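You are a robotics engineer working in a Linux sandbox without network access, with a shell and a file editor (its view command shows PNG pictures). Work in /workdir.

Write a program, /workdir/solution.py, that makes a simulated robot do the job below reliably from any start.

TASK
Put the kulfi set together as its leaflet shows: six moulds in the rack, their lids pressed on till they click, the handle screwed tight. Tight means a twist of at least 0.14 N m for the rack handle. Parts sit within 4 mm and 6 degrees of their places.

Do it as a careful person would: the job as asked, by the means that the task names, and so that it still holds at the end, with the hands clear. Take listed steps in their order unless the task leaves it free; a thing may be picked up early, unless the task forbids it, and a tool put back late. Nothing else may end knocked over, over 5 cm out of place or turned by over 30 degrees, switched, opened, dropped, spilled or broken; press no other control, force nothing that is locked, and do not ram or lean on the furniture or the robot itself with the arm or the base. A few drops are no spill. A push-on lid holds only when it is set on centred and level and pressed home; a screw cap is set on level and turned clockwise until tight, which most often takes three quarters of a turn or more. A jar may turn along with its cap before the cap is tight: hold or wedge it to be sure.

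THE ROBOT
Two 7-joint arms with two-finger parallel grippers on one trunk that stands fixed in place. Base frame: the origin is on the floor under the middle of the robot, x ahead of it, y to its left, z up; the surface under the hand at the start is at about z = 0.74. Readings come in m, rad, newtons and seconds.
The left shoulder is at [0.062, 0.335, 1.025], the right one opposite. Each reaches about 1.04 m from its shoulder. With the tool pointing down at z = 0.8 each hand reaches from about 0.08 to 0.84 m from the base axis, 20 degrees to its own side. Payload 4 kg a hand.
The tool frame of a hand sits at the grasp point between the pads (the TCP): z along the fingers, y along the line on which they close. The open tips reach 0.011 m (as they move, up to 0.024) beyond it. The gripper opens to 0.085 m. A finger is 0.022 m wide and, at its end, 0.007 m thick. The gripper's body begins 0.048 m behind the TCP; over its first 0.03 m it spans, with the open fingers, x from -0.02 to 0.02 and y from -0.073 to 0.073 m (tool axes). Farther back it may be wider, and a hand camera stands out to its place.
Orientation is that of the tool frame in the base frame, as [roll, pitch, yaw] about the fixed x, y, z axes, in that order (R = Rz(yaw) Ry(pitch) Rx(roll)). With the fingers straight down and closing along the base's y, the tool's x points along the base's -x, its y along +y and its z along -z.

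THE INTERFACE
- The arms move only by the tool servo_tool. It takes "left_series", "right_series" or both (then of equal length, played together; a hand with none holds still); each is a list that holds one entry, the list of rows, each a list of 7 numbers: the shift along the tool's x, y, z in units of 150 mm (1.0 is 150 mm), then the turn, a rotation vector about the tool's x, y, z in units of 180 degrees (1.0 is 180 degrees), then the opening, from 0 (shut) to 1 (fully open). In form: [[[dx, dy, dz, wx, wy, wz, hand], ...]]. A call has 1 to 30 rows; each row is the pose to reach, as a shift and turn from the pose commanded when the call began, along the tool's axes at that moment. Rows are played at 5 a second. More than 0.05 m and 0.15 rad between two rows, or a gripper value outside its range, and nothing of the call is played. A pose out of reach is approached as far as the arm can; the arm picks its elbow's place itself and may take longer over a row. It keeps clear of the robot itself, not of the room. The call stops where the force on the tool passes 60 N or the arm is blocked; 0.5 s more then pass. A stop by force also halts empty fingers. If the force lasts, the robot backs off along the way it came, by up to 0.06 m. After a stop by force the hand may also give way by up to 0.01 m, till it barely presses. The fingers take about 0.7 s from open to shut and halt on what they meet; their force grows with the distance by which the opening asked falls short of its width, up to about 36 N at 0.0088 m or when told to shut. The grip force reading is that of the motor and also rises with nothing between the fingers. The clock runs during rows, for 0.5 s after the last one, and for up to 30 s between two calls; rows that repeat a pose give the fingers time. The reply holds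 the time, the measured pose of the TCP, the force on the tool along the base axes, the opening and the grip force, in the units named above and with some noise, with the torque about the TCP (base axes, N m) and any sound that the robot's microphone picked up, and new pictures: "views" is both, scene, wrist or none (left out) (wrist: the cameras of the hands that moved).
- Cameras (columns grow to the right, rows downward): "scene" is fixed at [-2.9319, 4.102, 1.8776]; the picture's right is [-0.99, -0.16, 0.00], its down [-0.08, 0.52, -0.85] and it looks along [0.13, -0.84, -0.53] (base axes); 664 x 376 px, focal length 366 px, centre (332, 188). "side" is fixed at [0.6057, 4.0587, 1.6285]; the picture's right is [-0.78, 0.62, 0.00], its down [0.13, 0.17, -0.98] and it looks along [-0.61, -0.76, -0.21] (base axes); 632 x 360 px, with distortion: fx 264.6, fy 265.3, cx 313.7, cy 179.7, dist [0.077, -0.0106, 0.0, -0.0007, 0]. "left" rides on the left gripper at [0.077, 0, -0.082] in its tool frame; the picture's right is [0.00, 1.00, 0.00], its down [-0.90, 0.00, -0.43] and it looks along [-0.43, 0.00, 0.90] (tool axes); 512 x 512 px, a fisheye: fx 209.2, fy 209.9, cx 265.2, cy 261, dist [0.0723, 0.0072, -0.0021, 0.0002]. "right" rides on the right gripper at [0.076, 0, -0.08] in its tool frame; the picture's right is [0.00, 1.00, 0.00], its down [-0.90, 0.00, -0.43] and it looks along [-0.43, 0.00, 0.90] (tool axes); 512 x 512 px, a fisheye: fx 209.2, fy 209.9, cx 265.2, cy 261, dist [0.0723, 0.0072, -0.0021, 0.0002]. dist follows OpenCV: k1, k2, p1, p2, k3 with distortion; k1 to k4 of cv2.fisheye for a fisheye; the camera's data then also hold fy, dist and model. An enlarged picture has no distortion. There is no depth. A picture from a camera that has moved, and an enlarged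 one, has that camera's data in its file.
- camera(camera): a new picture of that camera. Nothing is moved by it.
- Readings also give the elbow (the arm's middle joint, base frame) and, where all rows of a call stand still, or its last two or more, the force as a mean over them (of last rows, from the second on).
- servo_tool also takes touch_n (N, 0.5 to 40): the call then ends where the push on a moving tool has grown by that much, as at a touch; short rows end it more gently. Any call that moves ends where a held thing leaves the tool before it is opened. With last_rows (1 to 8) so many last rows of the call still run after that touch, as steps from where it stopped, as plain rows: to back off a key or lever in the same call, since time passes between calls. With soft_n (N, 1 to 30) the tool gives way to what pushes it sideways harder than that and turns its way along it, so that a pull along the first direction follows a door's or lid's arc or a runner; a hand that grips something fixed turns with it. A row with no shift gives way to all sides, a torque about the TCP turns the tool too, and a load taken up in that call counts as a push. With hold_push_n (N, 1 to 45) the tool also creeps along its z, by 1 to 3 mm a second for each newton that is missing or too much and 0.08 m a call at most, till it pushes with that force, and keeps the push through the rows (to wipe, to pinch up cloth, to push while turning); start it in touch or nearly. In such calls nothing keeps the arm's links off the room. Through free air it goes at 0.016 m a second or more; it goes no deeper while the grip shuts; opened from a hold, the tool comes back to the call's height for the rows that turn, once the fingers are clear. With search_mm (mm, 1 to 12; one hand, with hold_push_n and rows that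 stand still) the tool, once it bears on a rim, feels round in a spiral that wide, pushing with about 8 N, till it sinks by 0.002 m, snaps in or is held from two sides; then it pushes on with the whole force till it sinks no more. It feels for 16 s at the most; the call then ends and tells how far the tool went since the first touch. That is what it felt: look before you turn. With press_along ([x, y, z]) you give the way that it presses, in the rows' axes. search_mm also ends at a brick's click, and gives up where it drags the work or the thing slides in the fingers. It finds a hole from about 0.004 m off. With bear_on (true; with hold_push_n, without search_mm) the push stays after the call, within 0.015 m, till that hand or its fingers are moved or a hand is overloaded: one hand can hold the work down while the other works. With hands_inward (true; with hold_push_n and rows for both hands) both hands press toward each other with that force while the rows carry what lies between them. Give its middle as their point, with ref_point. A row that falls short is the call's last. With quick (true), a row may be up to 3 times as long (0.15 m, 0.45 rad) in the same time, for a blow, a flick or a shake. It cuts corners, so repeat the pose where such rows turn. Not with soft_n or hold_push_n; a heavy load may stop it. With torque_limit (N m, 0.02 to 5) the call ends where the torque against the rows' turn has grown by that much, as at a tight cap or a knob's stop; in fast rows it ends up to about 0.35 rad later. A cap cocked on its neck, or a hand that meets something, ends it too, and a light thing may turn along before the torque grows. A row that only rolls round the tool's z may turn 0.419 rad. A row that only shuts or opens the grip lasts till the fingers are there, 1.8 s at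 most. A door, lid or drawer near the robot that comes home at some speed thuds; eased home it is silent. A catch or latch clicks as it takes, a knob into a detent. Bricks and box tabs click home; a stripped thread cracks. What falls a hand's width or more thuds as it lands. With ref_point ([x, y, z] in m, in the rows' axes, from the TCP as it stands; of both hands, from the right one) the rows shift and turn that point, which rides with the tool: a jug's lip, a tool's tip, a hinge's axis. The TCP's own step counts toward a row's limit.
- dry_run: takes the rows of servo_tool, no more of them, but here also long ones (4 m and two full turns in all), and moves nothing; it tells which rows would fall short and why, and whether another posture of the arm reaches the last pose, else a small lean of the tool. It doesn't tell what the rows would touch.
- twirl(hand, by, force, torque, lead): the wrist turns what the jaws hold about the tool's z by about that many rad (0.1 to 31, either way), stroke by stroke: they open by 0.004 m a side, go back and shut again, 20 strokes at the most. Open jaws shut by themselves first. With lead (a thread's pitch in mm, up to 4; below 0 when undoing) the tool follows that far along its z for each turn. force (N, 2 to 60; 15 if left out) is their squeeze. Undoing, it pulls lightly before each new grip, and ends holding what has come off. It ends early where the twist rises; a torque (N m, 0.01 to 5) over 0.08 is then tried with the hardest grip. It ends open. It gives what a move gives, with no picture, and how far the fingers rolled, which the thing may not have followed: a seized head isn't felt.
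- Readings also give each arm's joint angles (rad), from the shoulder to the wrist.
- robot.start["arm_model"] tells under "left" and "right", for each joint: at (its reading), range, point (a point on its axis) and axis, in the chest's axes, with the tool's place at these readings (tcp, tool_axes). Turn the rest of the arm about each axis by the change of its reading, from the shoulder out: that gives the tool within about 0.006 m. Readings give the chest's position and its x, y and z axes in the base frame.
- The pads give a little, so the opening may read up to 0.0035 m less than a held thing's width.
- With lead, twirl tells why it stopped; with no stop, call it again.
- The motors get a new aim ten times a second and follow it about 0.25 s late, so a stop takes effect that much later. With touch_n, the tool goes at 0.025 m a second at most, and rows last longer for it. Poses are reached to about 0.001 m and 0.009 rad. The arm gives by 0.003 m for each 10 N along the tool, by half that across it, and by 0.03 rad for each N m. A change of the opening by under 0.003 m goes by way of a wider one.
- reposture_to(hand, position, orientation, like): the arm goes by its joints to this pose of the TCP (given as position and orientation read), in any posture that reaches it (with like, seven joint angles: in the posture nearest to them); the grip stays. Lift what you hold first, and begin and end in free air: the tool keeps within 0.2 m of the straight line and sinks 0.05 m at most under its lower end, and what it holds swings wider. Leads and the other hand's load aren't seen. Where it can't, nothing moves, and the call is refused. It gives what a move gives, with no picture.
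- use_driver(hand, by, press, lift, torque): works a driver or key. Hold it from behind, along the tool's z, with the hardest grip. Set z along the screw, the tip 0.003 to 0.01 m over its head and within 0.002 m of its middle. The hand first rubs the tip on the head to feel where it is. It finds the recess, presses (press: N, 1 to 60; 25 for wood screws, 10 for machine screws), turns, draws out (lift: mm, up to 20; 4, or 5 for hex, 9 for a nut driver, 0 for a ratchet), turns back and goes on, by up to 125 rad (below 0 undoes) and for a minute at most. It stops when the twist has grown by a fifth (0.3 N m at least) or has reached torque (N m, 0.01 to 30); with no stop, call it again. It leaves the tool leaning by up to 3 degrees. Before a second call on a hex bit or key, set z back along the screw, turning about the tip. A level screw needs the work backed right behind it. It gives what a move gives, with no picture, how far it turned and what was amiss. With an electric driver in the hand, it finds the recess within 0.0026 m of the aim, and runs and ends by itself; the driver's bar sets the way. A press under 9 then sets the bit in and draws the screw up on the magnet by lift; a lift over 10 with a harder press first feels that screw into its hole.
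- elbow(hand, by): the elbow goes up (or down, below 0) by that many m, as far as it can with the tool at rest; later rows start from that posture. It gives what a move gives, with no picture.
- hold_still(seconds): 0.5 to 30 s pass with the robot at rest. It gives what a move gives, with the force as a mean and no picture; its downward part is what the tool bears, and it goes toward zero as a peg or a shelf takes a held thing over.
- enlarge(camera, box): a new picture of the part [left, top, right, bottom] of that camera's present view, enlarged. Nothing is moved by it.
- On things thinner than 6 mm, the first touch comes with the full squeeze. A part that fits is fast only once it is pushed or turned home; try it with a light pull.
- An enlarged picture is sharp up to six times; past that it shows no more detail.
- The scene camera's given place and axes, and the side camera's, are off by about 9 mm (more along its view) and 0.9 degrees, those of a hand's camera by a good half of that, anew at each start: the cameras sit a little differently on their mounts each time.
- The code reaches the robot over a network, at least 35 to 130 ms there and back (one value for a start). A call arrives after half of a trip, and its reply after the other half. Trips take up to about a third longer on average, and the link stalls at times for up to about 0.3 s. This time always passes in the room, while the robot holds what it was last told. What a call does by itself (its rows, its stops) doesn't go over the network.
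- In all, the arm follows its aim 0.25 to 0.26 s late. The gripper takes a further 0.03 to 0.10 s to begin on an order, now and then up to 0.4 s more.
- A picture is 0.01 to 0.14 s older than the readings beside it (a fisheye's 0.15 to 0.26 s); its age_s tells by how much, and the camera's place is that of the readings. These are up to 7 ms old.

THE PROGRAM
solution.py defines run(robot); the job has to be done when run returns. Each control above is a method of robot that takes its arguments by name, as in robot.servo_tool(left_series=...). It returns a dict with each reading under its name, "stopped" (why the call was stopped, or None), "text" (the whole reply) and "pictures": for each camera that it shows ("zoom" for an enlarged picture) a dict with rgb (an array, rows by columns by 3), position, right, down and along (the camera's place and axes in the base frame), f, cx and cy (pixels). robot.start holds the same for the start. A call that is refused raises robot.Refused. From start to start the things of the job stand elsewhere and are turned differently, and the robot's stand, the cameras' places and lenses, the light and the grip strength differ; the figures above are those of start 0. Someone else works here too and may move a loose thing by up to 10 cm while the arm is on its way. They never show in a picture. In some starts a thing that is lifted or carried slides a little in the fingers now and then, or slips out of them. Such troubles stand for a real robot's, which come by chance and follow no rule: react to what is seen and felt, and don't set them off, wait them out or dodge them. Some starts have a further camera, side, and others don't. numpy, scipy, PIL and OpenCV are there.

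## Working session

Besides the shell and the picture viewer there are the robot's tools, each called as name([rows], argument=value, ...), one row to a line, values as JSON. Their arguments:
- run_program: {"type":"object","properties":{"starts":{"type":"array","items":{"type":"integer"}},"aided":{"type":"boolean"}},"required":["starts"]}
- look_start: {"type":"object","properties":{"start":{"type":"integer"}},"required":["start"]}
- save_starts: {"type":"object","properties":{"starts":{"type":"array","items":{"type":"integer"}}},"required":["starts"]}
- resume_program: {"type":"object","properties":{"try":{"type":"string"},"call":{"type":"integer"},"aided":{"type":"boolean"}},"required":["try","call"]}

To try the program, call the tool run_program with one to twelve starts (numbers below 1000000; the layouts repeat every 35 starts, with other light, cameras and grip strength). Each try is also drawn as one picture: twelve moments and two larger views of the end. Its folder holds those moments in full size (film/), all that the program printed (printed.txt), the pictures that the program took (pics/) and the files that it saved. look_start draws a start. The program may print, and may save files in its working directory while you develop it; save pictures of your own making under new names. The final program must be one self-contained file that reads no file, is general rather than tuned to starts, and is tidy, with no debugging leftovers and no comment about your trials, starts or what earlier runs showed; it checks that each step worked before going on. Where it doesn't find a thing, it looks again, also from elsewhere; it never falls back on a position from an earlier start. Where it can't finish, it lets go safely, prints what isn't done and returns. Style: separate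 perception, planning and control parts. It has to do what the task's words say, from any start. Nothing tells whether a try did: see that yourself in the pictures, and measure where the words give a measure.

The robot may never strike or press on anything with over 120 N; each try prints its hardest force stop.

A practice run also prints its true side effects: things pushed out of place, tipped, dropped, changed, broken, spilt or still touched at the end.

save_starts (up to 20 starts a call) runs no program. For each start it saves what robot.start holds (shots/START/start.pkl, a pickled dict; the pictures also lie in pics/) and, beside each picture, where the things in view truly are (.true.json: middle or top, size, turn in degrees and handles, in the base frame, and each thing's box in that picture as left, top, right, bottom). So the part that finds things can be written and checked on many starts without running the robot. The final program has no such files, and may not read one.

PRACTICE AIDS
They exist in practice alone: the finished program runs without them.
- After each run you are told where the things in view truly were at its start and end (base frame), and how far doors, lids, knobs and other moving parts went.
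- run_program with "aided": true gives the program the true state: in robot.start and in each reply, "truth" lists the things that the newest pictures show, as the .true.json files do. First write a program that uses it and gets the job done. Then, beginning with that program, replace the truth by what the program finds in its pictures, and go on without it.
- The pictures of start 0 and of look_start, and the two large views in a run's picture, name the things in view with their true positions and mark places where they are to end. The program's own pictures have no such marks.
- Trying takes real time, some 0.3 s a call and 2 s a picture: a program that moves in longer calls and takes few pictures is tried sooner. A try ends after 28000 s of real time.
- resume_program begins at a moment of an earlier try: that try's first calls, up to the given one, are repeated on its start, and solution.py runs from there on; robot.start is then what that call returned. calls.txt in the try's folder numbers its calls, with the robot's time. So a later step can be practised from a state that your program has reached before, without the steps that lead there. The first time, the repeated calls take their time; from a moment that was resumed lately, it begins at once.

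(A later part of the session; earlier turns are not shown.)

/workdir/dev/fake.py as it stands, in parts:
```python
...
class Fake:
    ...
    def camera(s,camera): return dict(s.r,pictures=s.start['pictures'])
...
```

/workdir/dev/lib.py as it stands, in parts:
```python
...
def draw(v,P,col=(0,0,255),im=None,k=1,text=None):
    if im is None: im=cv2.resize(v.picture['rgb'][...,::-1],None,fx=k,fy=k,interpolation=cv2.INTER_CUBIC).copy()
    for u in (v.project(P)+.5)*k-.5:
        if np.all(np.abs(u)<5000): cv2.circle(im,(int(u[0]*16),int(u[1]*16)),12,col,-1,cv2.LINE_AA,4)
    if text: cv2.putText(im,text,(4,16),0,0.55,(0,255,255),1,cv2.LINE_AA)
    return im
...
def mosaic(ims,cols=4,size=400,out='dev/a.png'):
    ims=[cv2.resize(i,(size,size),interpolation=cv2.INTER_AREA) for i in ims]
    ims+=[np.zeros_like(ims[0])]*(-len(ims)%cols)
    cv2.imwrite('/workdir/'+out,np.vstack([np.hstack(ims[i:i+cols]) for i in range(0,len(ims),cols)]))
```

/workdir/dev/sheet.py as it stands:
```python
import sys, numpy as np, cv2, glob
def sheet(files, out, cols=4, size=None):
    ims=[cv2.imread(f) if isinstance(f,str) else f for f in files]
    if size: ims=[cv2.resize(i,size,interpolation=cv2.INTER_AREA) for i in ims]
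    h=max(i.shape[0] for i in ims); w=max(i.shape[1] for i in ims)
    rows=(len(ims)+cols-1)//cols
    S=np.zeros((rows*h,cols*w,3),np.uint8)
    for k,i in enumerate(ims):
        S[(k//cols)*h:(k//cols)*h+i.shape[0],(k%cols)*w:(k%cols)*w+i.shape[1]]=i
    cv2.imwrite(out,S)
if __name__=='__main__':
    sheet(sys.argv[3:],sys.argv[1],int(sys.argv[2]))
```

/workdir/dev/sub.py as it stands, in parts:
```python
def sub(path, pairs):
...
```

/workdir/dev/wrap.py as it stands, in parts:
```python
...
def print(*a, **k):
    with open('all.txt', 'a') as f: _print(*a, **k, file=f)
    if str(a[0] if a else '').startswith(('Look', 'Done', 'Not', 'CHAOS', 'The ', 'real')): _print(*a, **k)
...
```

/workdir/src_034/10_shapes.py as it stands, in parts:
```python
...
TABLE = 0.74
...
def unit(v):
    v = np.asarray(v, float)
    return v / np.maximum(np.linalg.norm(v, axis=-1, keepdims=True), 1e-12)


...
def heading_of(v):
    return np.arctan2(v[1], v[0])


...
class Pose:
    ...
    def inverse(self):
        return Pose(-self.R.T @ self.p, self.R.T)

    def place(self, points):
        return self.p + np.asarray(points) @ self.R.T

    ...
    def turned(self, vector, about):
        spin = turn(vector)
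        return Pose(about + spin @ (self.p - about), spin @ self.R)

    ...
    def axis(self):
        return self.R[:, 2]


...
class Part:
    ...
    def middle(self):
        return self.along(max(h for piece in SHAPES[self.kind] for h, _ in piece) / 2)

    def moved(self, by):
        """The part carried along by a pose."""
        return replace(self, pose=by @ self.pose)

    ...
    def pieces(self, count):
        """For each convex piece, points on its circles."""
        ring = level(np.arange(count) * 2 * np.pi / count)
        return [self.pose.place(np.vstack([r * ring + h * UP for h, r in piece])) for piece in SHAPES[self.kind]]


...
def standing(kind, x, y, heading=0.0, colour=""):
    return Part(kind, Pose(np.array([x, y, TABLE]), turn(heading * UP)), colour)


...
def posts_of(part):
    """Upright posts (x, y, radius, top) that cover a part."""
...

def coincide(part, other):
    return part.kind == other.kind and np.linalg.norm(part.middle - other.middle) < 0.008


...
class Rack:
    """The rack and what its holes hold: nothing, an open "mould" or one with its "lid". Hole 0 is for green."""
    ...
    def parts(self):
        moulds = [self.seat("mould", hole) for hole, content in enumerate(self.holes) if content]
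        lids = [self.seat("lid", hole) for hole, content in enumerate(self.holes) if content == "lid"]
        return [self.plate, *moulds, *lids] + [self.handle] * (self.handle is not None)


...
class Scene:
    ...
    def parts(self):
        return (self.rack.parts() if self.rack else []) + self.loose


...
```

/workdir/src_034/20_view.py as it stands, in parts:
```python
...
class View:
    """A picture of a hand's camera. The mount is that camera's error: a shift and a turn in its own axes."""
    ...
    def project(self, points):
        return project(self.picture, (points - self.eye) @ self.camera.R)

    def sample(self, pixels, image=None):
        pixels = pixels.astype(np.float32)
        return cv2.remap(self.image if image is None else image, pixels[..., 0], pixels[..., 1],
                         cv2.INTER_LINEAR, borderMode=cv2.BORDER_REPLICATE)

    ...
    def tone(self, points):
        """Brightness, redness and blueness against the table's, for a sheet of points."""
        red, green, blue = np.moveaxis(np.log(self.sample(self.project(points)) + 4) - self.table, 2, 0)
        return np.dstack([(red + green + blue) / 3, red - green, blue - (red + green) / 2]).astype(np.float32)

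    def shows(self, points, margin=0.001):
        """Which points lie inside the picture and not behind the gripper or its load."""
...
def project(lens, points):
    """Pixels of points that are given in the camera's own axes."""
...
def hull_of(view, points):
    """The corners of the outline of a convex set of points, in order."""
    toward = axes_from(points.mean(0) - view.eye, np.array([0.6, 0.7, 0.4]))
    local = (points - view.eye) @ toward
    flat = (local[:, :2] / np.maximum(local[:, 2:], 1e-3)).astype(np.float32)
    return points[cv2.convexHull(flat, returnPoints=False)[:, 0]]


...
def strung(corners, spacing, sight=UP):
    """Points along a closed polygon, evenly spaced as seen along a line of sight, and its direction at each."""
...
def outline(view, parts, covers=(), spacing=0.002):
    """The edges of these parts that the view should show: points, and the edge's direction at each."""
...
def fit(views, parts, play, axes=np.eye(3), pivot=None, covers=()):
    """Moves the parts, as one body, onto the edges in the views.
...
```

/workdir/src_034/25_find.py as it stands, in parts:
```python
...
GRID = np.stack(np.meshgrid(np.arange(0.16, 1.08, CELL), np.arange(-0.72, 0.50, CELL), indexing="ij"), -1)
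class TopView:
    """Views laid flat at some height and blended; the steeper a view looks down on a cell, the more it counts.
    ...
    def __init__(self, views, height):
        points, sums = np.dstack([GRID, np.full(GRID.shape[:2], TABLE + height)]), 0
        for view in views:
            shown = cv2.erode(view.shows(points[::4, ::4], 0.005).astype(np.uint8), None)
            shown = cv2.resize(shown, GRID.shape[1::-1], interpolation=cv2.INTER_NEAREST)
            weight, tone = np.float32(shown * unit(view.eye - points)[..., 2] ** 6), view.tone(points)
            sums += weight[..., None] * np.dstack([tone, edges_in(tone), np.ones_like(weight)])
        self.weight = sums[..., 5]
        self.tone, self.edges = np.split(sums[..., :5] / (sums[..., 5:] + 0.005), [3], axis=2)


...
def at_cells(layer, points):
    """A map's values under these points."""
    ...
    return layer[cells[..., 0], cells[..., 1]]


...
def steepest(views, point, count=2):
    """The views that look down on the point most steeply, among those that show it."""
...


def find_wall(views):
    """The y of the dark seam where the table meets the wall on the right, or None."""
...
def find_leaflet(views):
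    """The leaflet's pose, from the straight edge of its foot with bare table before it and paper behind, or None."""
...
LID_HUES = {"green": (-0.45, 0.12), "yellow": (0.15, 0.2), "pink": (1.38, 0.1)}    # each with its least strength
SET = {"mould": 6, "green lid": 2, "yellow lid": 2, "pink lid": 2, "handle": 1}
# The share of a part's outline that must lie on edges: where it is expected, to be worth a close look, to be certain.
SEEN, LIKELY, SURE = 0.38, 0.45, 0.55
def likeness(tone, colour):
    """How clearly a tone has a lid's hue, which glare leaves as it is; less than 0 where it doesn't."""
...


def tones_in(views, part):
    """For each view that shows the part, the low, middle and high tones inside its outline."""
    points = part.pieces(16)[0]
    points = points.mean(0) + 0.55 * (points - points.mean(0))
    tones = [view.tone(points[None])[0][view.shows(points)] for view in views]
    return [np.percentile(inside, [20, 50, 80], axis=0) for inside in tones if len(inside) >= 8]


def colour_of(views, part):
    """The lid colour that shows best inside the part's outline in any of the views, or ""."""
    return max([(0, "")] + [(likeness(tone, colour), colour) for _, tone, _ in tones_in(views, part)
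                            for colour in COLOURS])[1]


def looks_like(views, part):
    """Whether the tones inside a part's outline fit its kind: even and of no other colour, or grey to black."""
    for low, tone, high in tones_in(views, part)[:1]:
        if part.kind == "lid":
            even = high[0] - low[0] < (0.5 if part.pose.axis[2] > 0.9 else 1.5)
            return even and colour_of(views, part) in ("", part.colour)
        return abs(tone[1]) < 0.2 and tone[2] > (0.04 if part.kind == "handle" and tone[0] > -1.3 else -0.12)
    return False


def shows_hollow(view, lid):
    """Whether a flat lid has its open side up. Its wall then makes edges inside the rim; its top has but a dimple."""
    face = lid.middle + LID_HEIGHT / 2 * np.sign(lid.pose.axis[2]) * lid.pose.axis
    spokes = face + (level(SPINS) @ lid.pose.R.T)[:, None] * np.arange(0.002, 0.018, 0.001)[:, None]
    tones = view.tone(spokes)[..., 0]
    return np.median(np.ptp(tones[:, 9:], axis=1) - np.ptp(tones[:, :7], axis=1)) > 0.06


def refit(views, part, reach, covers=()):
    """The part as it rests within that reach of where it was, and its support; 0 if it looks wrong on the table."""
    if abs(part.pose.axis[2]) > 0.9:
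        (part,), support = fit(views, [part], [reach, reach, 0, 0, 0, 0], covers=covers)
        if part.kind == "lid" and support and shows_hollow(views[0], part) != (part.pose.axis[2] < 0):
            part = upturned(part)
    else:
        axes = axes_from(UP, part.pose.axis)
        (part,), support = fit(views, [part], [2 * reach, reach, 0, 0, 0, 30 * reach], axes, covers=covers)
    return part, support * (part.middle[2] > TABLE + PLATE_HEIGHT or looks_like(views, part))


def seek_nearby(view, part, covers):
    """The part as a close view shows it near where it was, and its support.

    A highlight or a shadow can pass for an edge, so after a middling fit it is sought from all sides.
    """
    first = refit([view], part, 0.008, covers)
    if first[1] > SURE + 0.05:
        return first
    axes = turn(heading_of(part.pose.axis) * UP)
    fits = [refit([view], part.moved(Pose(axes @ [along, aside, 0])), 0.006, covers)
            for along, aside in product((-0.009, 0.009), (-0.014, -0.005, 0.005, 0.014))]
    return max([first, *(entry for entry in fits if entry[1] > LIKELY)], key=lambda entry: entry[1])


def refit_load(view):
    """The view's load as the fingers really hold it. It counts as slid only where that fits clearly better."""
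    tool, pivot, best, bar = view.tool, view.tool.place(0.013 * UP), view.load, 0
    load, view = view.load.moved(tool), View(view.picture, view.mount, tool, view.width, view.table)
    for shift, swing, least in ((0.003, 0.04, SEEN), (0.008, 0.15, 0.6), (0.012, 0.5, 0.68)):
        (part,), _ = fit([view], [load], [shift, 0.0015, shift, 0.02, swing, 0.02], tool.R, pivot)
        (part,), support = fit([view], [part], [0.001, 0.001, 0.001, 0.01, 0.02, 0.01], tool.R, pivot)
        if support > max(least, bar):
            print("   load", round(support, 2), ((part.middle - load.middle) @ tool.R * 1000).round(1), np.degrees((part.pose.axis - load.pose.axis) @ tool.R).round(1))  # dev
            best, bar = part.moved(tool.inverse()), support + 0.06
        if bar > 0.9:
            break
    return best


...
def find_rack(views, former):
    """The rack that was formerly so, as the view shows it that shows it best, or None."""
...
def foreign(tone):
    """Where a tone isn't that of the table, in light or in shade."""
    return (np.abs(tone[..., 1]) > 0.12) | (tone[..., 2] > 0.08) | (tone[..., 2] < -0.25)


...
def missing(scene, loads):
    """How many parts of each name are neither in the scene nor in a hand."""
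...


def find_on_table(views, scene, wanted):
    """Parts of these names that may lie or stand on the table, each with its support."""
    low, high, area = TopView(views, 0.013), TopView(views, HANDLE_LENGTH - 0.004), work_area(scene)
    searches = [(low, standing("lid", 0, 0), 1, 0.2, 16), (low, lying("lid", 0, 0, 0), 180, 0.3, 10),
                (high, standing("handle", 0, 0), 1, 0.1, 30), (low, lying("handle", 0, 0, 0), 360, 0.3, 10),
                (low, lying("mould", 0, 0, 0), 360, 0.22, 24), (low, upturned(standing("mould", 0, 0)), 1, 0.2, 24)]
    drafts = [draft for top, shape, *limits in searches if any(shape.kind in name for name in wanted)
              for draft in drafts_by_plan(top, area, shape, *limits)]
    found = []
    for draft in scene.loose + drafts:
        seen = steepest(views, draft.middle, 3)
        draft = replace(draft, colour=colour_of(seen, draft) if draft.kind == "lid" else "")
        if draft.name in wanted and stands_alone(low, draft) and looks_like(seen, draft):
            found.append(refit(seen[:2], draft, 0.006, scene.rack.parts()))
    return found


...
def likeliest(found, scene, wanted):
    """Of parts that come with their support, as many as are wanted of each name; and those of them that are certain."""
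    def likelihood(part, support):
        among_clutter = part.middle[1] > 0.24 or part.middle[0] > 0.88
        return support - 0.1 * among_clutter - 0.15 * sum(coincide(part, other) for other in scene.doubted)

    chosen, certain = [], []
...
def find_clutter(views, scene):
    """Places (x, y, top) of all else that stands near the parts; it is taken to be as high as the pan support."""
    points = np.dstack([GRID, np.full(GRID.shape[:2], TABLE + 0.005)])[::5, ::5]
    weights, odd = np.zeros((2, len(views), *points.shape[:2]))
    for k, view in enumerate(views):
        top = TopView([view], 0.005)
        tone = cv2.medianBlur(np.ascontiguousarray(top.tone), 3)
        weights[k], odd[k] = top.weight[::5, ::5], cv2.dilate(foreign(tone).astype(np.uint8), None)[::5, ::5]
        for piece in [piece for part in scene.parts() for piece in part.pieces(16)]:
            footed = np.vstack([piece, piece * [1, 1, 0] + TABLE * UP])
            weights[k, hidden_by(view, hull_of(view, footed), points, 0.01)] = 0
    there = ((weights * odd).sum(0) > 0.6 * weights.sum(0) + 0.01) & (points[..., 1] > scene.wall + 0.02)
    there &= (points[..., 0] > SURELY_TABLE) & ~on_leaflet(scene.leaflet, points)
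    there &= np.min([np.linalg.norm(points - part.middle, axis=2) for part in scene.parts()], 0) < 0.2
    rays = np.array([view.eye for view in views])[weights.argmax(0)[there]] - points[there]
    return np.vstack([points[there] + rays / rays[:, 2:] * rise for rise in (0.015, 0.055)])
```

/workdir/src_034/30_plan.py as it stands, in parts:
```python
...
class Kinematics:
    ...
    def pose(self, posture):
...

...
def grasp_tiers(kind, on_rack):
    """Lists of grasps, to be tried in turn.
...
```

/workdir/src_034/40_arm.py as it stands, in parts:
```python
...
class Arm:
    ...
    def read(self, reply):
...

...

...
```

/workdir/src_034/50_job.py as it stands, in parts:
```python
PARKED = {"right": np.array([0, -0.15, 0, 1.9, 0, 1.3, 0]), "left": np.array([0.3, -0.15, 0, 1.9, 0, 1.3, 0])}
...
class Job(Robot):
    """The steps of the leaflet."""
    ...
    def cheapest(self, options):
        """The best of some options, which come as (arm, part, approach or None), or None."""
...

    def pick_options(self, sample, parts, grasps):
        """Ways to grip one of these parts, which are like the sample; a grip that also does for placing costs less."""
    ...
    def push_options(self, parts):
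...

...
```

View /workdir/dev/a.png

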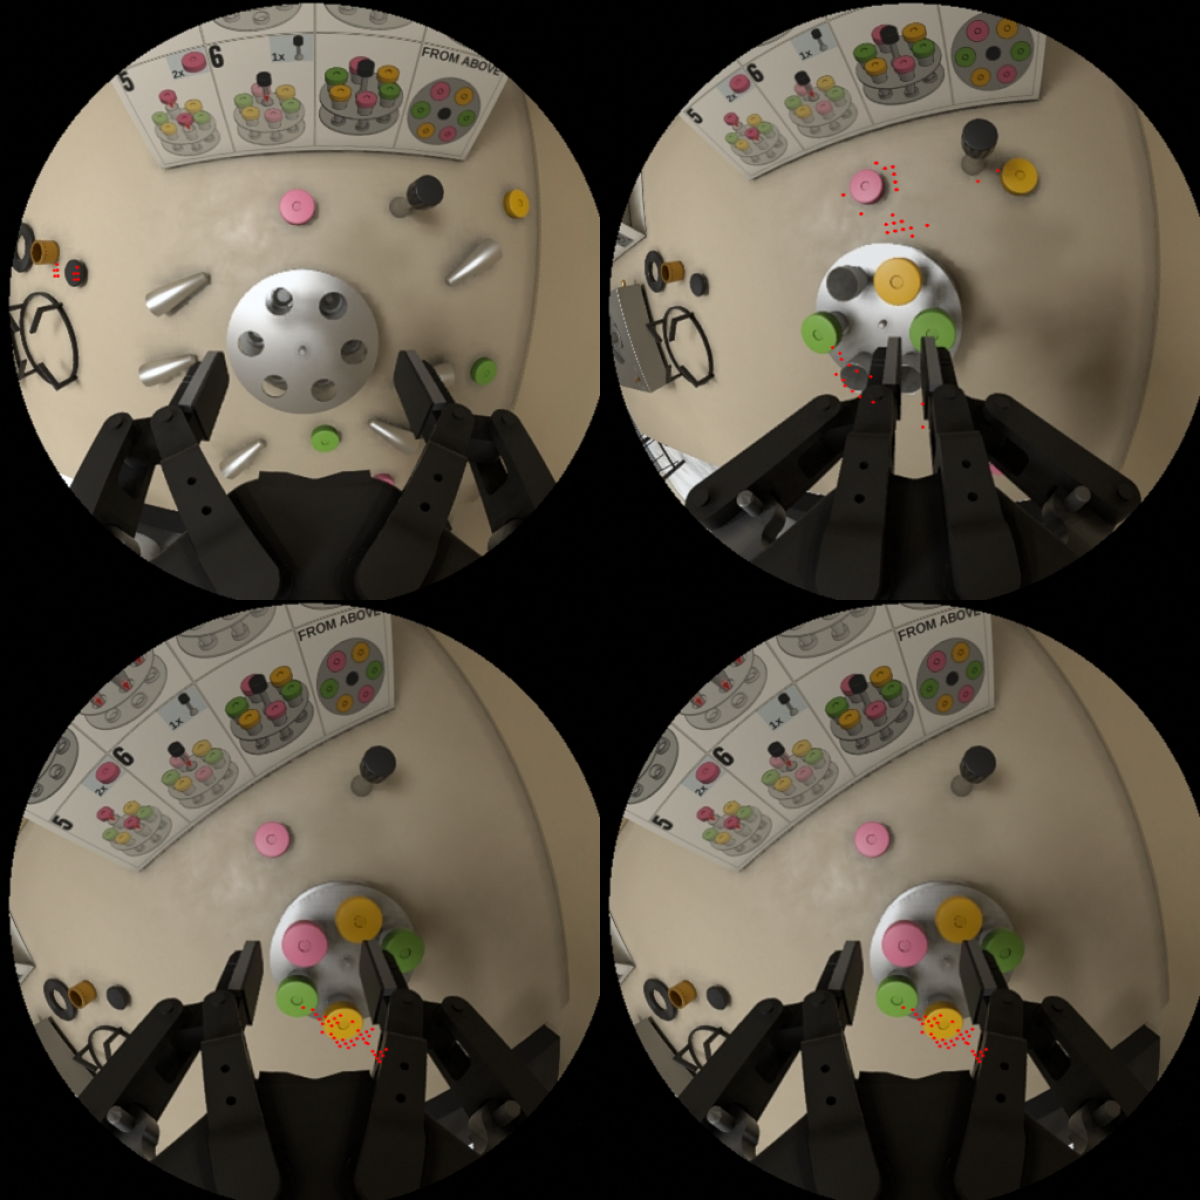

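```bash
cd /workdir/dev && cat > rp.py <<'E'
"""views from the saved pictures of a run without a log"""
exec(open('/workdir/dev/lib.py').read())
from fake import Fake
class Replay:
    def __init__(s,d,start):
        s.d=d; s.job=Job(Fake(start)); s.arm={a.hand:a for a in s.job.arms}
    def view(s,n,hand=None,width=0.085,load=None):
        f=glob.glob(f'/workdir/runs/{s.d}/pics/{n:03d}_*.png')[0]; kind=f[:-4].split('_')[-1]
        arm=s.arm[hand or kind]
        pic=json.load(open(f[:-4]+'.json')); pic['rgb']=cv2.imread(f)[...,::-1].copy()
        cam=Pose(np.array(pic['position']),Rotation.from_matrix(np.stack([pic[k] for k in ('right','down','along')],1)).as_matrix())
        return View(pic,arm.mount,cam@arm.camera.inverse(),width,arm.table if kind=='zoom' else None,load)
    def calibrate(s,hand,nums,plate):
        V=[s.view(n,hand) for n in nums]
        m,plate,sup=calibrate(V,plate); s.arm[hand].mount=m; print(hand,m*1000,plate.pose.p,sup)
        return plate,V
E
cat > w7.py <<'E'
exec(open('/workdir/dev/rp.py').read())
R=Replay('034_start32',32)
rack=find_rack([R.view(n) for n in (5,9,12,17,21,25)],Rack(standing("rack", 0, 0, np.pi / 2)))
plate,V1=R.calibrate('right',(30,34,38,42),rack.plate)
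plate2,V2=R.calibrate('left',(47,52,58,62),plate)
mosaic([draw(v,outline(v,[plate])[0]) for v in V1]+[draw(v,outline(v,[plate2])[0]) for v in V2],4,350)
sc=R.job.scene; sc.rack=Rack(plate2); VERB=1
V=[R.view(n) for n in (65,69,73,78,81,85,89,92,96,100,104,107,110,114)]
sc.wall=find_wall(V[:6]); sc.leaflet=find_leaflet(V[:6])
for W in (V[:6],V):
    found=find_on_table(W,sc,SET); likeliest([f for f in found if f[0].kind=='mould'],sc,SET); print()
E
OMP_NUM_THREADS=1 timeout 560 python w7.py 2>&1 | cut -c1-300
```

```text
   rack quality 0.5 [np.float64(0.81), np.float64(0.22)]
right [-2.0316 -0.6406 -0.8106  0.5482 13.1269 -2.8651] [ 0.6704 -0.1129  0.74  ] 0.8413896480621346
left [-2.0369 -5.5924 -3.3846 -8.9419  3.6692  3.1377] [ 0.6706 -0.1127  0.74  ] 0.8698594677018032
      mould [ 0.511 -0.246  0.752] 0.78
      mould [ 0.468 -0.015  0.752] 0.72
      mould [ 0.603 -0.281  0.752] 0.72
      mould [0.732 0.051 0.752] 0.72
      mould [0.621 0.083 0.752] 0.7
      mould [ 0.76  -0.347  0.752] 0.54
      mould [ 0.234 -0.278  0.752] 0.5
      mould [ 0.234 -0.277  0.752] 0.5
      mould [ 0.593 -0.294  0.752] 0.47
      mould [ 0.234 -0.273  0.752] 0.45
      mould [ 0.459 -0.023  0.752] 0.43
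      mould [0.587 0.448 0.752] 0.5
      mould [ 0.495 -0.269  0.783] 0.35
      mould [0.598 0.362 0.752] 0.39
      mould [0.837 0.365 0.752] 0.38
      mould [0.811 0.344 0.783] 0.34
      mould [0.604 0.316 0.783] 0.32
      mould [ 0.953 -0.366  0.752] 0.32
      mould [0.766 0.258 0.783] 0.31

      mould [0.732 0.052 0.752] 0.79
      mould [ 0.51  -0.246  0.752] 0.76
      mould [ 0.767 -0.343  0.752] 0.74
      mould [ 0.603 -0.281  0.752] 0.7
      mould [0.622 0.083 0.752] 0.66
      mould [ 0.46  -0.024  0.752] 0.43
      mould [ 0.614 -0.278  0.752] 0.4
      mould [0.766 0.257 0.783] 0.44
      mould [ 0.78  -0.379  0.783] 0.31
      mould [ 0.484 -0.286  0.783] 0.31
      mould [ 0.957 -0.37   0.752] 0.39
      mould [0.808 0.326 0.783] 0.34
```

View /workdir/dev/a.png

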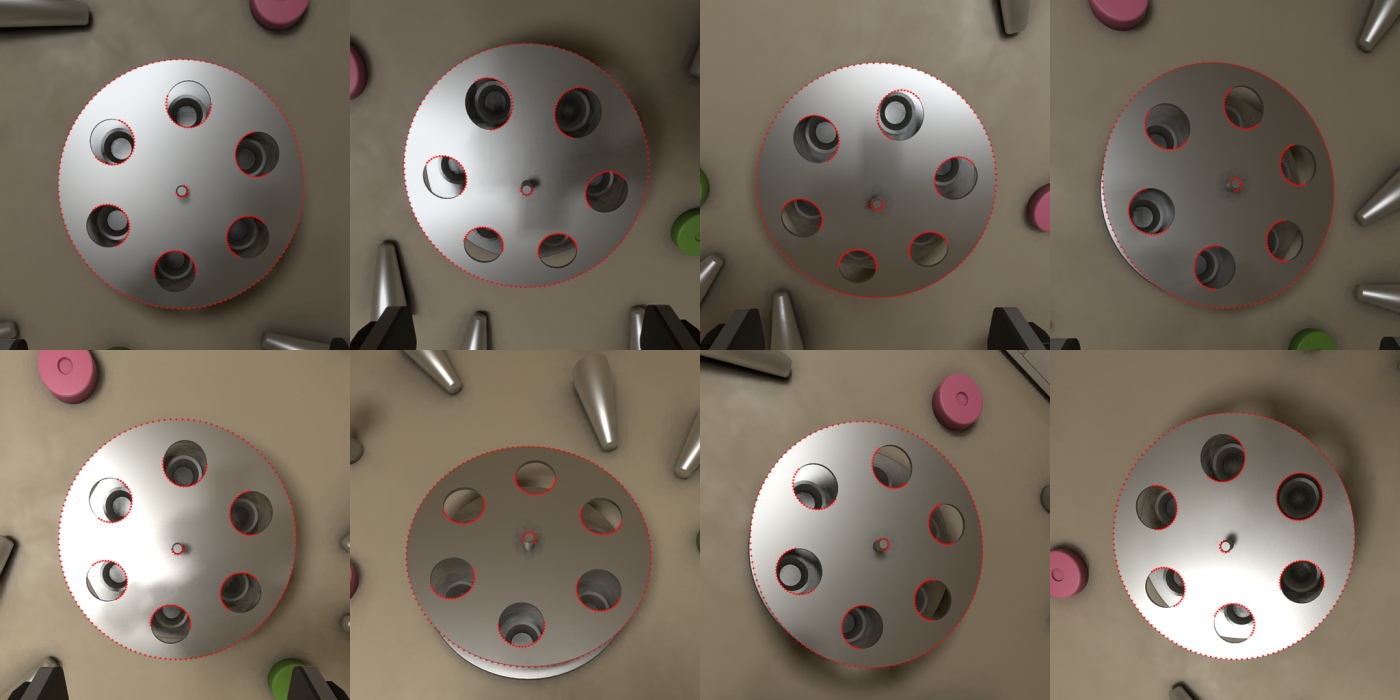

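```bash
cd /workdir/dev && cat > w8.py <<'E'
exec(open('/workdir/dev/rp.py').read())
R=Replay('034_start32',32); job=R.job
rack=find_rack([R.view(n) for n in (5,9,12,17,21,25)],Rack(standing("rack", 0, 0, np.pi / 2)))
plate,V1=R.calibrate('right',(30,34,38,42),rack.plate)
plate2,V2=R.calibrate('left',(47,52,58,62),plate)
sc=R.job.scene; sc.rack=Rack(plate2); ims=[]
for a in job.arms: a.posture=PARKED[a.hand]
full=('lid','lid','mould','lid','lid','lid')
for nums,ws,holes in (((422,425,428,432,435,438),(0.009,0.0427),('lid','mould','mould','lid','lid','mould')),((495,498,501,505,508,511),(0.0516,0.085),full),((529,532,536,519,522,525),(0.0516,0.085),full)):
    V=[R.view(n,width=ws[k//3]) for k,n in enumerate(nums)]
    sc.rack=replace(sc.rack,holes=holes); sc.loose=[]
    sc.leaflet=lf=find_leaflet(V); sc.wall=find_wall(V); print('wall',sc.wall,lf and (lf.p,heading_of(lf.R[:,0])))
    wanted=missing(sc,[]); found=find_on_table(V,sc,wanted); sc.loose,c=likeliest(found,sc,wanted)
    print([(p.name,p.middle.round(3),p.pose.axis[2]) for p in sc.loose])
    sc.clutter=find_clutter(V,sc); print(len(sc.clutter),sc.clutter[(sc.clutter[:,1]<0.1)][:6])
    ims+=[draw(v,sc.clutter) for v in steepest(V,np.array([0.83,-0.1,0.75]),3)]
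    sc.rack=replace(sc.rack,holes=full); sc.loose=[p for p in sc.loose if p.middle[0]>0.82]
    lid=[p for p in sc.loose if p.name=='pink lid'][0]; row=[]
    for grasps in grasp_tiers('lid',False):
        o=job.cheapest(job.pick_options(lid,[lid],grasps)); row.append(o and (o[0].hand,round(o[2].cost,2),o[2].choice[1],o[2].goal.axis.round(2)))
    o=job.cheapest(job.push_options([lid])); row.append(o and (o[0].hand,o[2].choice)); print(row)
mosaic(ims,3,440)
E
OMP_NUM_THREADS=1 timeout 560 python w8.py 2>&1 | cut -c1-400
```

```text
   rack quality 0.5 [np.float64(0.81), np.float64(0.22)]
right [-2.0316 -0.6406 -0.8106  0.5482 13.1269 -2.8651] [ 0.6704 -0.1129  0.74  ] 0.8413896480621346
left [-2.0369 -5.5924 -3.3846 -8.9419  3.6692  3.1377] [ 0.6706 -0.1127  0.74  ] 0.8698594677018032
wall -0.48999999999999977 (array([ 0.908, -0.124,  0.74 ]), np.float64(0.03490658503988659))
[('handle', array([ 0.837, -0.237,  0.783]), np.float64(1.0)), ('pink lid', array([ 0.39 , -0.246,  0.747]), np.float64(1.0)), ('pink lid', array([ 0.832, -0.107,  0.747]), np.float64(1.0)), ('yellow lid', array([ 0.814, -0.288,  0.747]), np.float64(1.0))]
32 [[ 0.5467 -0.1318  0.76  ]
 [ 0.5752 -0.0747  0.76  ]
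 [ 0.5848 -0.0652  0.76  ]
 [ 0.5943 -0.0462  0.76  ]
 [ 0.6038 -0.0367  0.76  ]
 [ 0.6133 -0.0272  0.76  ]]
[None, None, None]
wall -0.48999999999999977 (array([ 0.908, -0.122,  0.74 ]), np.float64(0.03490658503988659))
[('handle', array([ 0.838, -0.238,  0.783]), np.float64(1.0)), ('pink lid', array([ 0.831, -0.107,  0.747]), np.float64(1.0))]
26 [[ 0.5273 -0.0736  0.76  ]
 [ 0.5368 -0.0831  0.76  ]
 [ 0.5368 -0.0736  0.76  ]
 [ 0.5844 -0.0546  0.76  ]
 [ 0.5939 -0.0451  0.76  ]
 [ 0.5939 -0.0356  0.76  ]]
[None, None, None]
wall -0.48999999999999977 (array([ 0.908, -0.128,  0.74 ]), np.float64(0.017453292519943295))
[('handle', array([ 0.838, -0.237,  0.783]), np.float64(1.0)), ('pink lid', array([ 0.83 , -0.107,  0.747]), np.float64(1.0))]
42 [[ 0.5367 -0.0818  0.76  ]
 [ 0.5367 -0.0723  0.76  ]
 [ 0.5462 -0.0723  0.76  ]
 [ 0.5557 -0.0627  0.76  ]
 [ 0.5842 -0.0627  0.76  ]
 [ 0.5842 -0.0532  0.76  ]]
[('right', np.float64(2.58), 20, array([ 0.3 ,  0.17, -0.94])), ('right', np.float64(2.58), 20, array([ 0.3 ,  0.17, -0.94])), ('right', array([-0.0259,  0.0966,  0.    ]))]
```

View /workdir/dev/a.png

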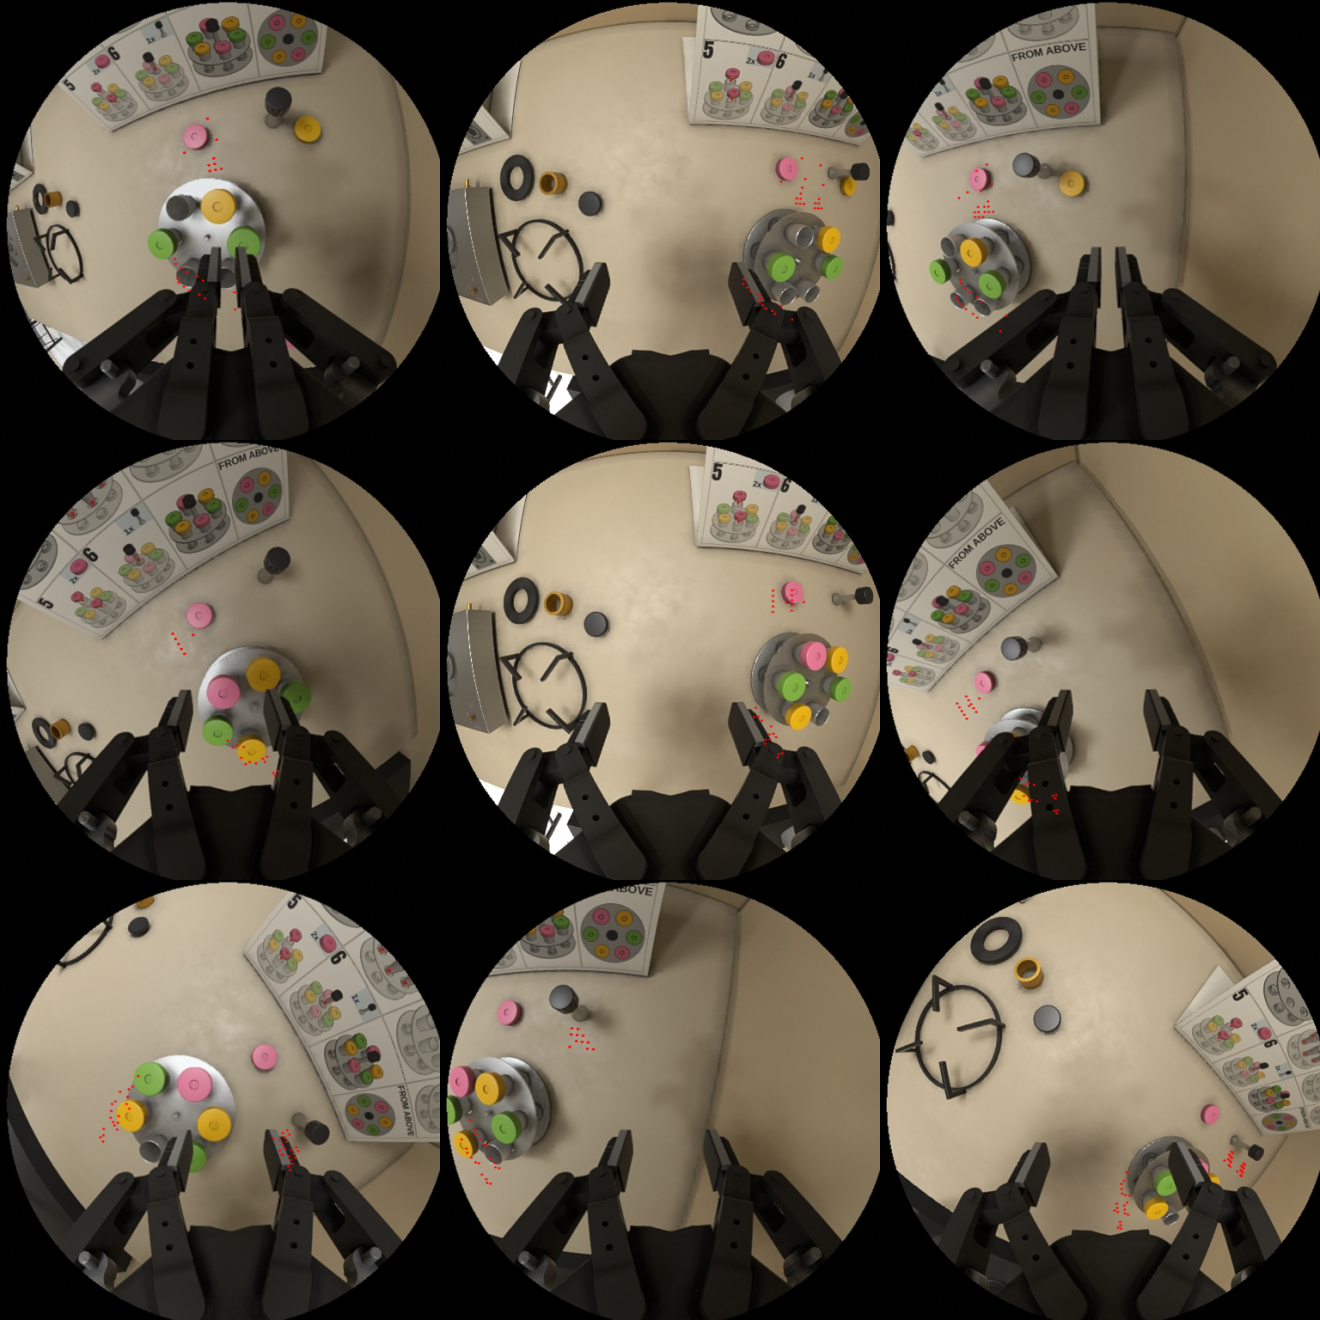

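```bash
cd /workdir/dev && cat > w9.py <<'E'
exec(open('/workdir/dev/rp.py').read())
R=Replay('034_start32',32); job=R.job
R.arm['right'].mount=np.array([-2.0316,-0.6406,-0.8106,0.5482,13.1269,-2.8651])/1000;R.arm['left'].mount=np.array([-2.0369,-5.5924,-3.3846,-8.9419,3.6692,3.1377])/1000
ims=[]
for nums,ws in (((422,425,428,432,435,438),(0.009,0.0427)),((495,498,501,505,508,511),(0.0516,0.085))):
    for k,n in enumerate(nums):
        v=R.view(n,width=ws[k//3]); top=TopView([v],0.005); t=cv2.medianBlur(np.ascontiguousarray(top.tone),3)
        P=np.dstack([GRID,np.full(GRID.shape[:2],TABLE+.005)]); im=v.sample(v.project(P)).astype(np.uint8)[...,::-1].copy()
        im[top.weight<0.005]//=3
        im[t[...,2]>0.08]=(255,0,0); im[np.abs(t[...,1])>0.12]=(0,0,255); im[t[...,2]<-0.25]=(0,255,255)
        ims.append(im[30:430,100:500][::-1,::-1])
        print(n,[ (at_cells(t,np.array(p)).round(2),at_cells(top.weight,np.array(p)).round(2)) for p in ((0.775,-0.14),(0.81,-0.06),(0.59,-0.06))])
mosaic(ims,4,340)
E
OMP_NUM_THREADS=1 timeout 560 python w9.py 2>&1 | sed 's/array//g;s/, dtype=float32//g;s/np.float32//g'
```

```text
422 [(([0., 0., 0.]), (0.0)), (([0., 0., 0.]), (0.0)), (([ 0.14, -0.02,  0.06]), (0.16))]
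425 [(([ 0.22, -0.02,  0.05]), (0.32)), (([ 0.28, -0.01,  0.05]), (0.15)), (([0., 0., 0.]), (0.0))]
428 [(([ 0.23, -0.01,  0.08]), (0.87)), (([ 0.28, -0.  ,  0.07]), (0.51)), (([0., 0., 0.]), (0.0))]
432 [(([-1.06,  0.18, -0.99]), (0.14)), (([-0.57, -0.07,  0.16]), (0.09)), (([ 0.17, -0.04,  0.09]), (0.52))]
435 [(([0., 0., 0.]), (0.0)), (([-0.02,  0.01, -0.01]), (0.03)), (([-0.23,  0.01,  0.  ]), (0.22))]
438 [(([-0.11,  0.02, -0.03]), (0.2)), (([-0.05,  0.01, -0.02]), (0.41)), (([0., 0., 0.]), (0.0))]
495 [(([-0.16, -0.01,  0.04]), (0.05)), (([0., 0., 0.]), (0.0)), (([0., 0., 0.]), (0.0))]
498 [(([0., 0., 0.]), (0.0)), (([ 0.27, -0.01,  0.03]), (0.13)), (([0., 0., 0.]), (0.0))]
501 [(([ 0.09, -0.02,  0.03]), (0.99)), (([ 0.27, -0.02,  0.06]), (0.84)), (([-0.72,  0.19, -1.4 ]), (0.31))]
505 [(([-0.98,  0.18, -0.92]), (0.13)), (([0.15, 0.44, 0.14]), (0.09)), (([ 0.13, -0.03,  0.07]), (0.56))]
508 [(([0., 0., 0.]), (0.0)), (([0., 0., 0.]), (0.0)), (([-0.23,  0.01, -0.03]), (0.22))]
511 [(([-0.11,  0.01, -0.03]), (0.17)), (([-0.04,  0.01, -0.02]), (0.35)), (([0., 0., 0.]), (0.0))]
```

View /workdir/dev/a.png

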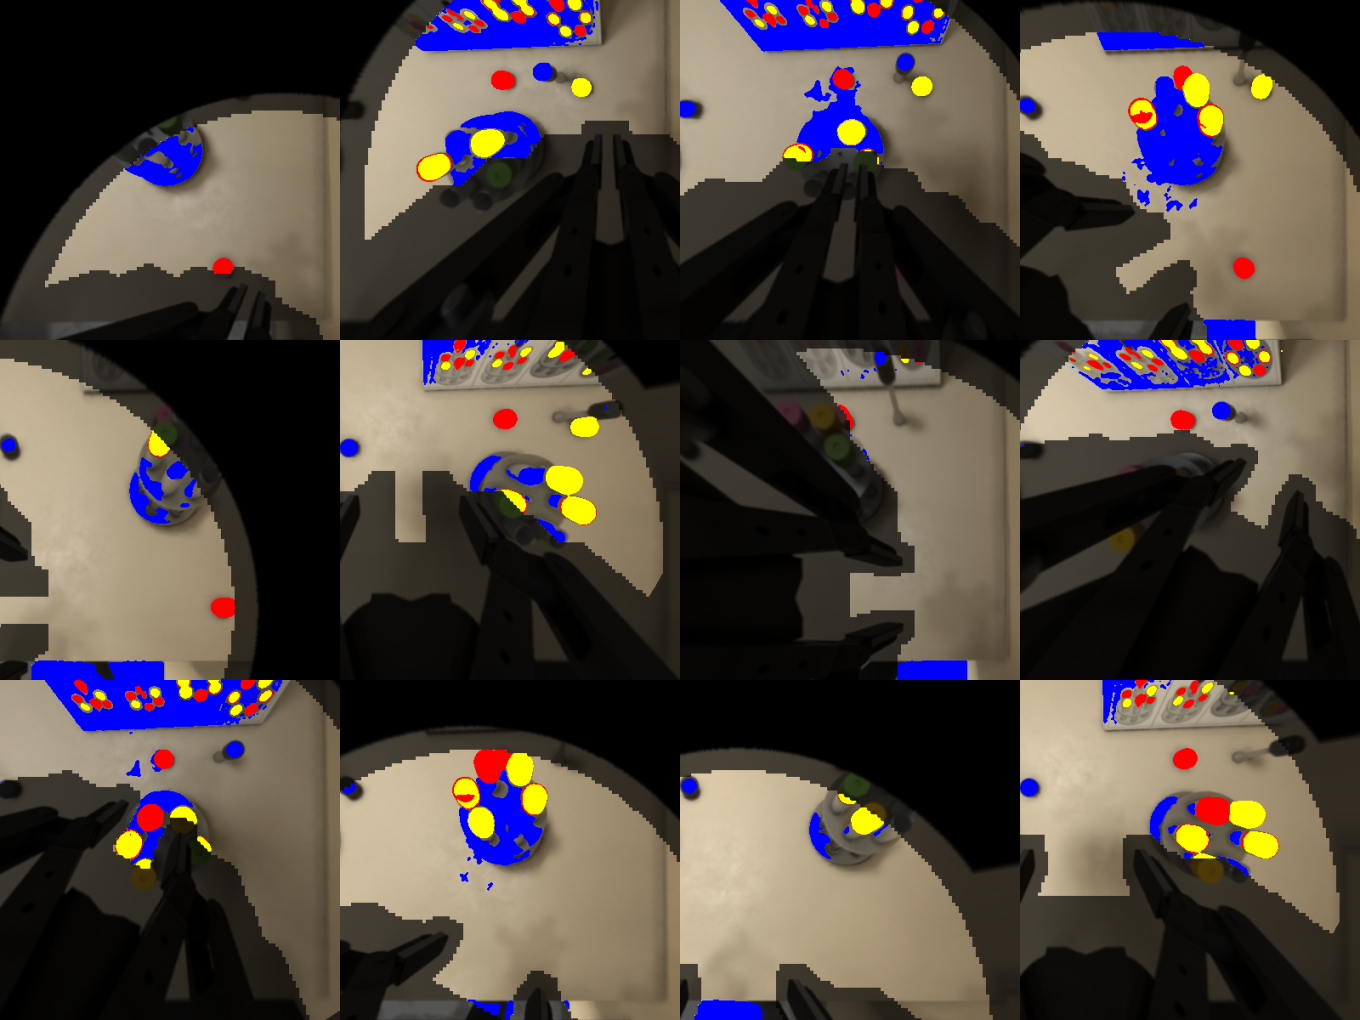

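```bash
cd /workdir/dev && cat sub.py && cat > ed.py <<'E'
from sub import sub
sub('/workdir/src/25_find.py',[
('''def tones_in(views, part):
    """For each view that shows the part, the low, middle and high tones inside its outline."""
    points = part.pieces(16)[0]
    points = points.mean(0) + 0.55 * (points - points.mean(0))
    tones = [view.tone(points[None])[0][view.shows(points)] for view in views]
''','''def tones_in(views, part, covers):
    """For each view that shows the part past the covers, the low, middle and high tones inside its outline."""
    points = part.pieces(16)[0]
    points = points.mean(0) + 0.55 * (points - points.mean(0))
    tones = [view.tone(points[None])[0][view.shows(points) & past_parts(view.eye, points, covers)] for view in views]
'''),
('''def colour_of(views, part):''','''def colour_of(views, part, covers=()):'''),
('''for _, tone, _ in tones_in(views, part)
''','''for _, tone, _ in tones_in(views, part, covers)
'''),
('''def looks_like(views, part):''','''def looks_like(views, part, covers=()):'''),
('''in tones_in(views, part)[:1]:''','''in tones_in(views, part, covers)[:1]:'''),
('''return even and colour_of(views, part) in''','''return even and colour_of(views, part, covers) in'''),
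('''def shows_hollow(view, lid):''','''def overflow(view, lid):
    """The share of a lid's outline with the lid's colour beyond it, which tells of a taller thing in its place."""
    sight = unit(lid.middle - view.eye)
    points, _ = strung(hull_of(view, lid.pieces(24)[0]), 0.004, sight)
    ring = points + 0.007 * unit(np.cross(sight, np.cross(points - lid.middle, sight)))
    return np.mean([likeness(tone, lid.colour) > 0 for tone in view.tone(ring[None])[0]] & view.shows(ring))


def shows_hollow(view, lid):'''),
('''or looks_like(views, part))''','''or looks_like(views, part, covers))'''),
('''def seek_nearby(view, part, covers):
    """The part as a close view shows it near where it was, and its support.

    A highlight or a shadow can pass for an edge, so after a middling fit it is sought from all sides.
    """
    first = refit([view], part, 0.008, covers)
    if first[1] > SURE + 0.05:
        return first
''','''def seek_nearby(views, part, covers, hopeless=-1.0):
    """The part as the views show it near where it was thought to be, and its support.

    A highlight or a shadow can pass for an edge, so unless the fit is good or hopeless it is sought from all sides.
    """
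    first = refit(views, part, 0.007, covers)
    if not hopeless < first[1] < SURE + 0.05:
        return first
'''),
('''refit([view], part.moved(Pose(axes''','''refit(views, part.moved(Pose(axes'''),
('''    for shift, swing, least in ((0.003, 0.04, SEEN), (0.008, 0.15, 0.6), (0.012, 0.5, 0.68)):
        (part,), _ = fit([view], [load], [shift''','''    slides = [(0, 0.003, 0.04, SEEN), (0, 0.008, 0.15, 0.6)]
    slides += [(tilt, 0.012, 0.4, 0.68) for tilt in (0, -0.5, 0.5, -1, 1)]
    for tilt, shift, swing, least in slides:
        part = replace(load, pose=load.pose.turned(tilt * tool.R[:, 1], pivot))
        (part,), _ = fit([view], [part], [shift'''),
('''            found.append(refit(seen[:2], draft, 0.006, scene.rack.parts()))
''','''            part, support = seek_nearby(seen[:2], draft, scene.rack.parts(), hopeless=SEEN)
            if part.kind == "lid":
                support -= 1.5 * np.mean([overflow(view, part) for view in seen])
            found.append((part, support))
'''),
('''    """Where a tone isn't that of the table, in light or in shade."""
    return (np.abs(tone[..., 1]) > 0.12) | (tone[..., 2] > 0.08) | (tone[..., 2] < -0.25)
''','''    """Where a tone isn't that of the table, in light, in shade or with its pale sheen."""
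    sheen = 0.1 * tone[..., 0].clip(0, 0.3)
    return (np.abs(tone[..., 1]) > 0.12) | (tone[..., 2] > 0.08 + sheen) | (tone[..., 2] < -0.25)
'''),
('''        return support - 0.1 * among_clutter - 0.15 * sum(coincide(part, other) for other in scene.doubted)
''','''        return support - 0.1 * among_clutter - 0.15 * min(2, sum(coincide(part, other) for other in scene.doubted))
'''),
('''weights[k], odd[k] = top.weight[::5, ::5], cv2''','''weights[k], odd[k] = np.sqrt(top.weight[::5, ::5]), cv2'''),
('''> 0.6 * weights.sum(0) + 0.01)''','''> 0.6 * weights.sum(0) + 0.06)'''),
])
sub('/workdir/src/10_shapes.py',[
('''def coincide(part, other):''','''def past_parts(eye, points, parts):
    """Which points can be seen from the eye past these parts, none of which they belong to."""
    posts = np.reshape([post for part in parts for post in posts_of(part)], (-1, 4))
    rays = (points + np.linspace(0.05, 0.8, 20)[:, None, None] * (eye - points)).reshape(-1, 3)
    inside = (cdist(rays[:, :2], posts[:, :2]) < posts[:, 2]) & (rays[:, 2:] < posts[:, 3])
    return ~inside.any(1).reshape(-1, len(points)).any(0)


def coincide(part, other):'''),
])
E
echo
```

```text
def sub(path, pairs):
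    s=open(path).read()
    for a,b in pairs:
        if isinstance(a,tuple):
            i=s.index(a[0]); j=s.index(a[1],i) if a[1] else len(s); s=s[:i]+b+s[j:]
        else:
            assert a in s,a
            s=s.replace(a,b)
    open(path,'w').write(s)
```

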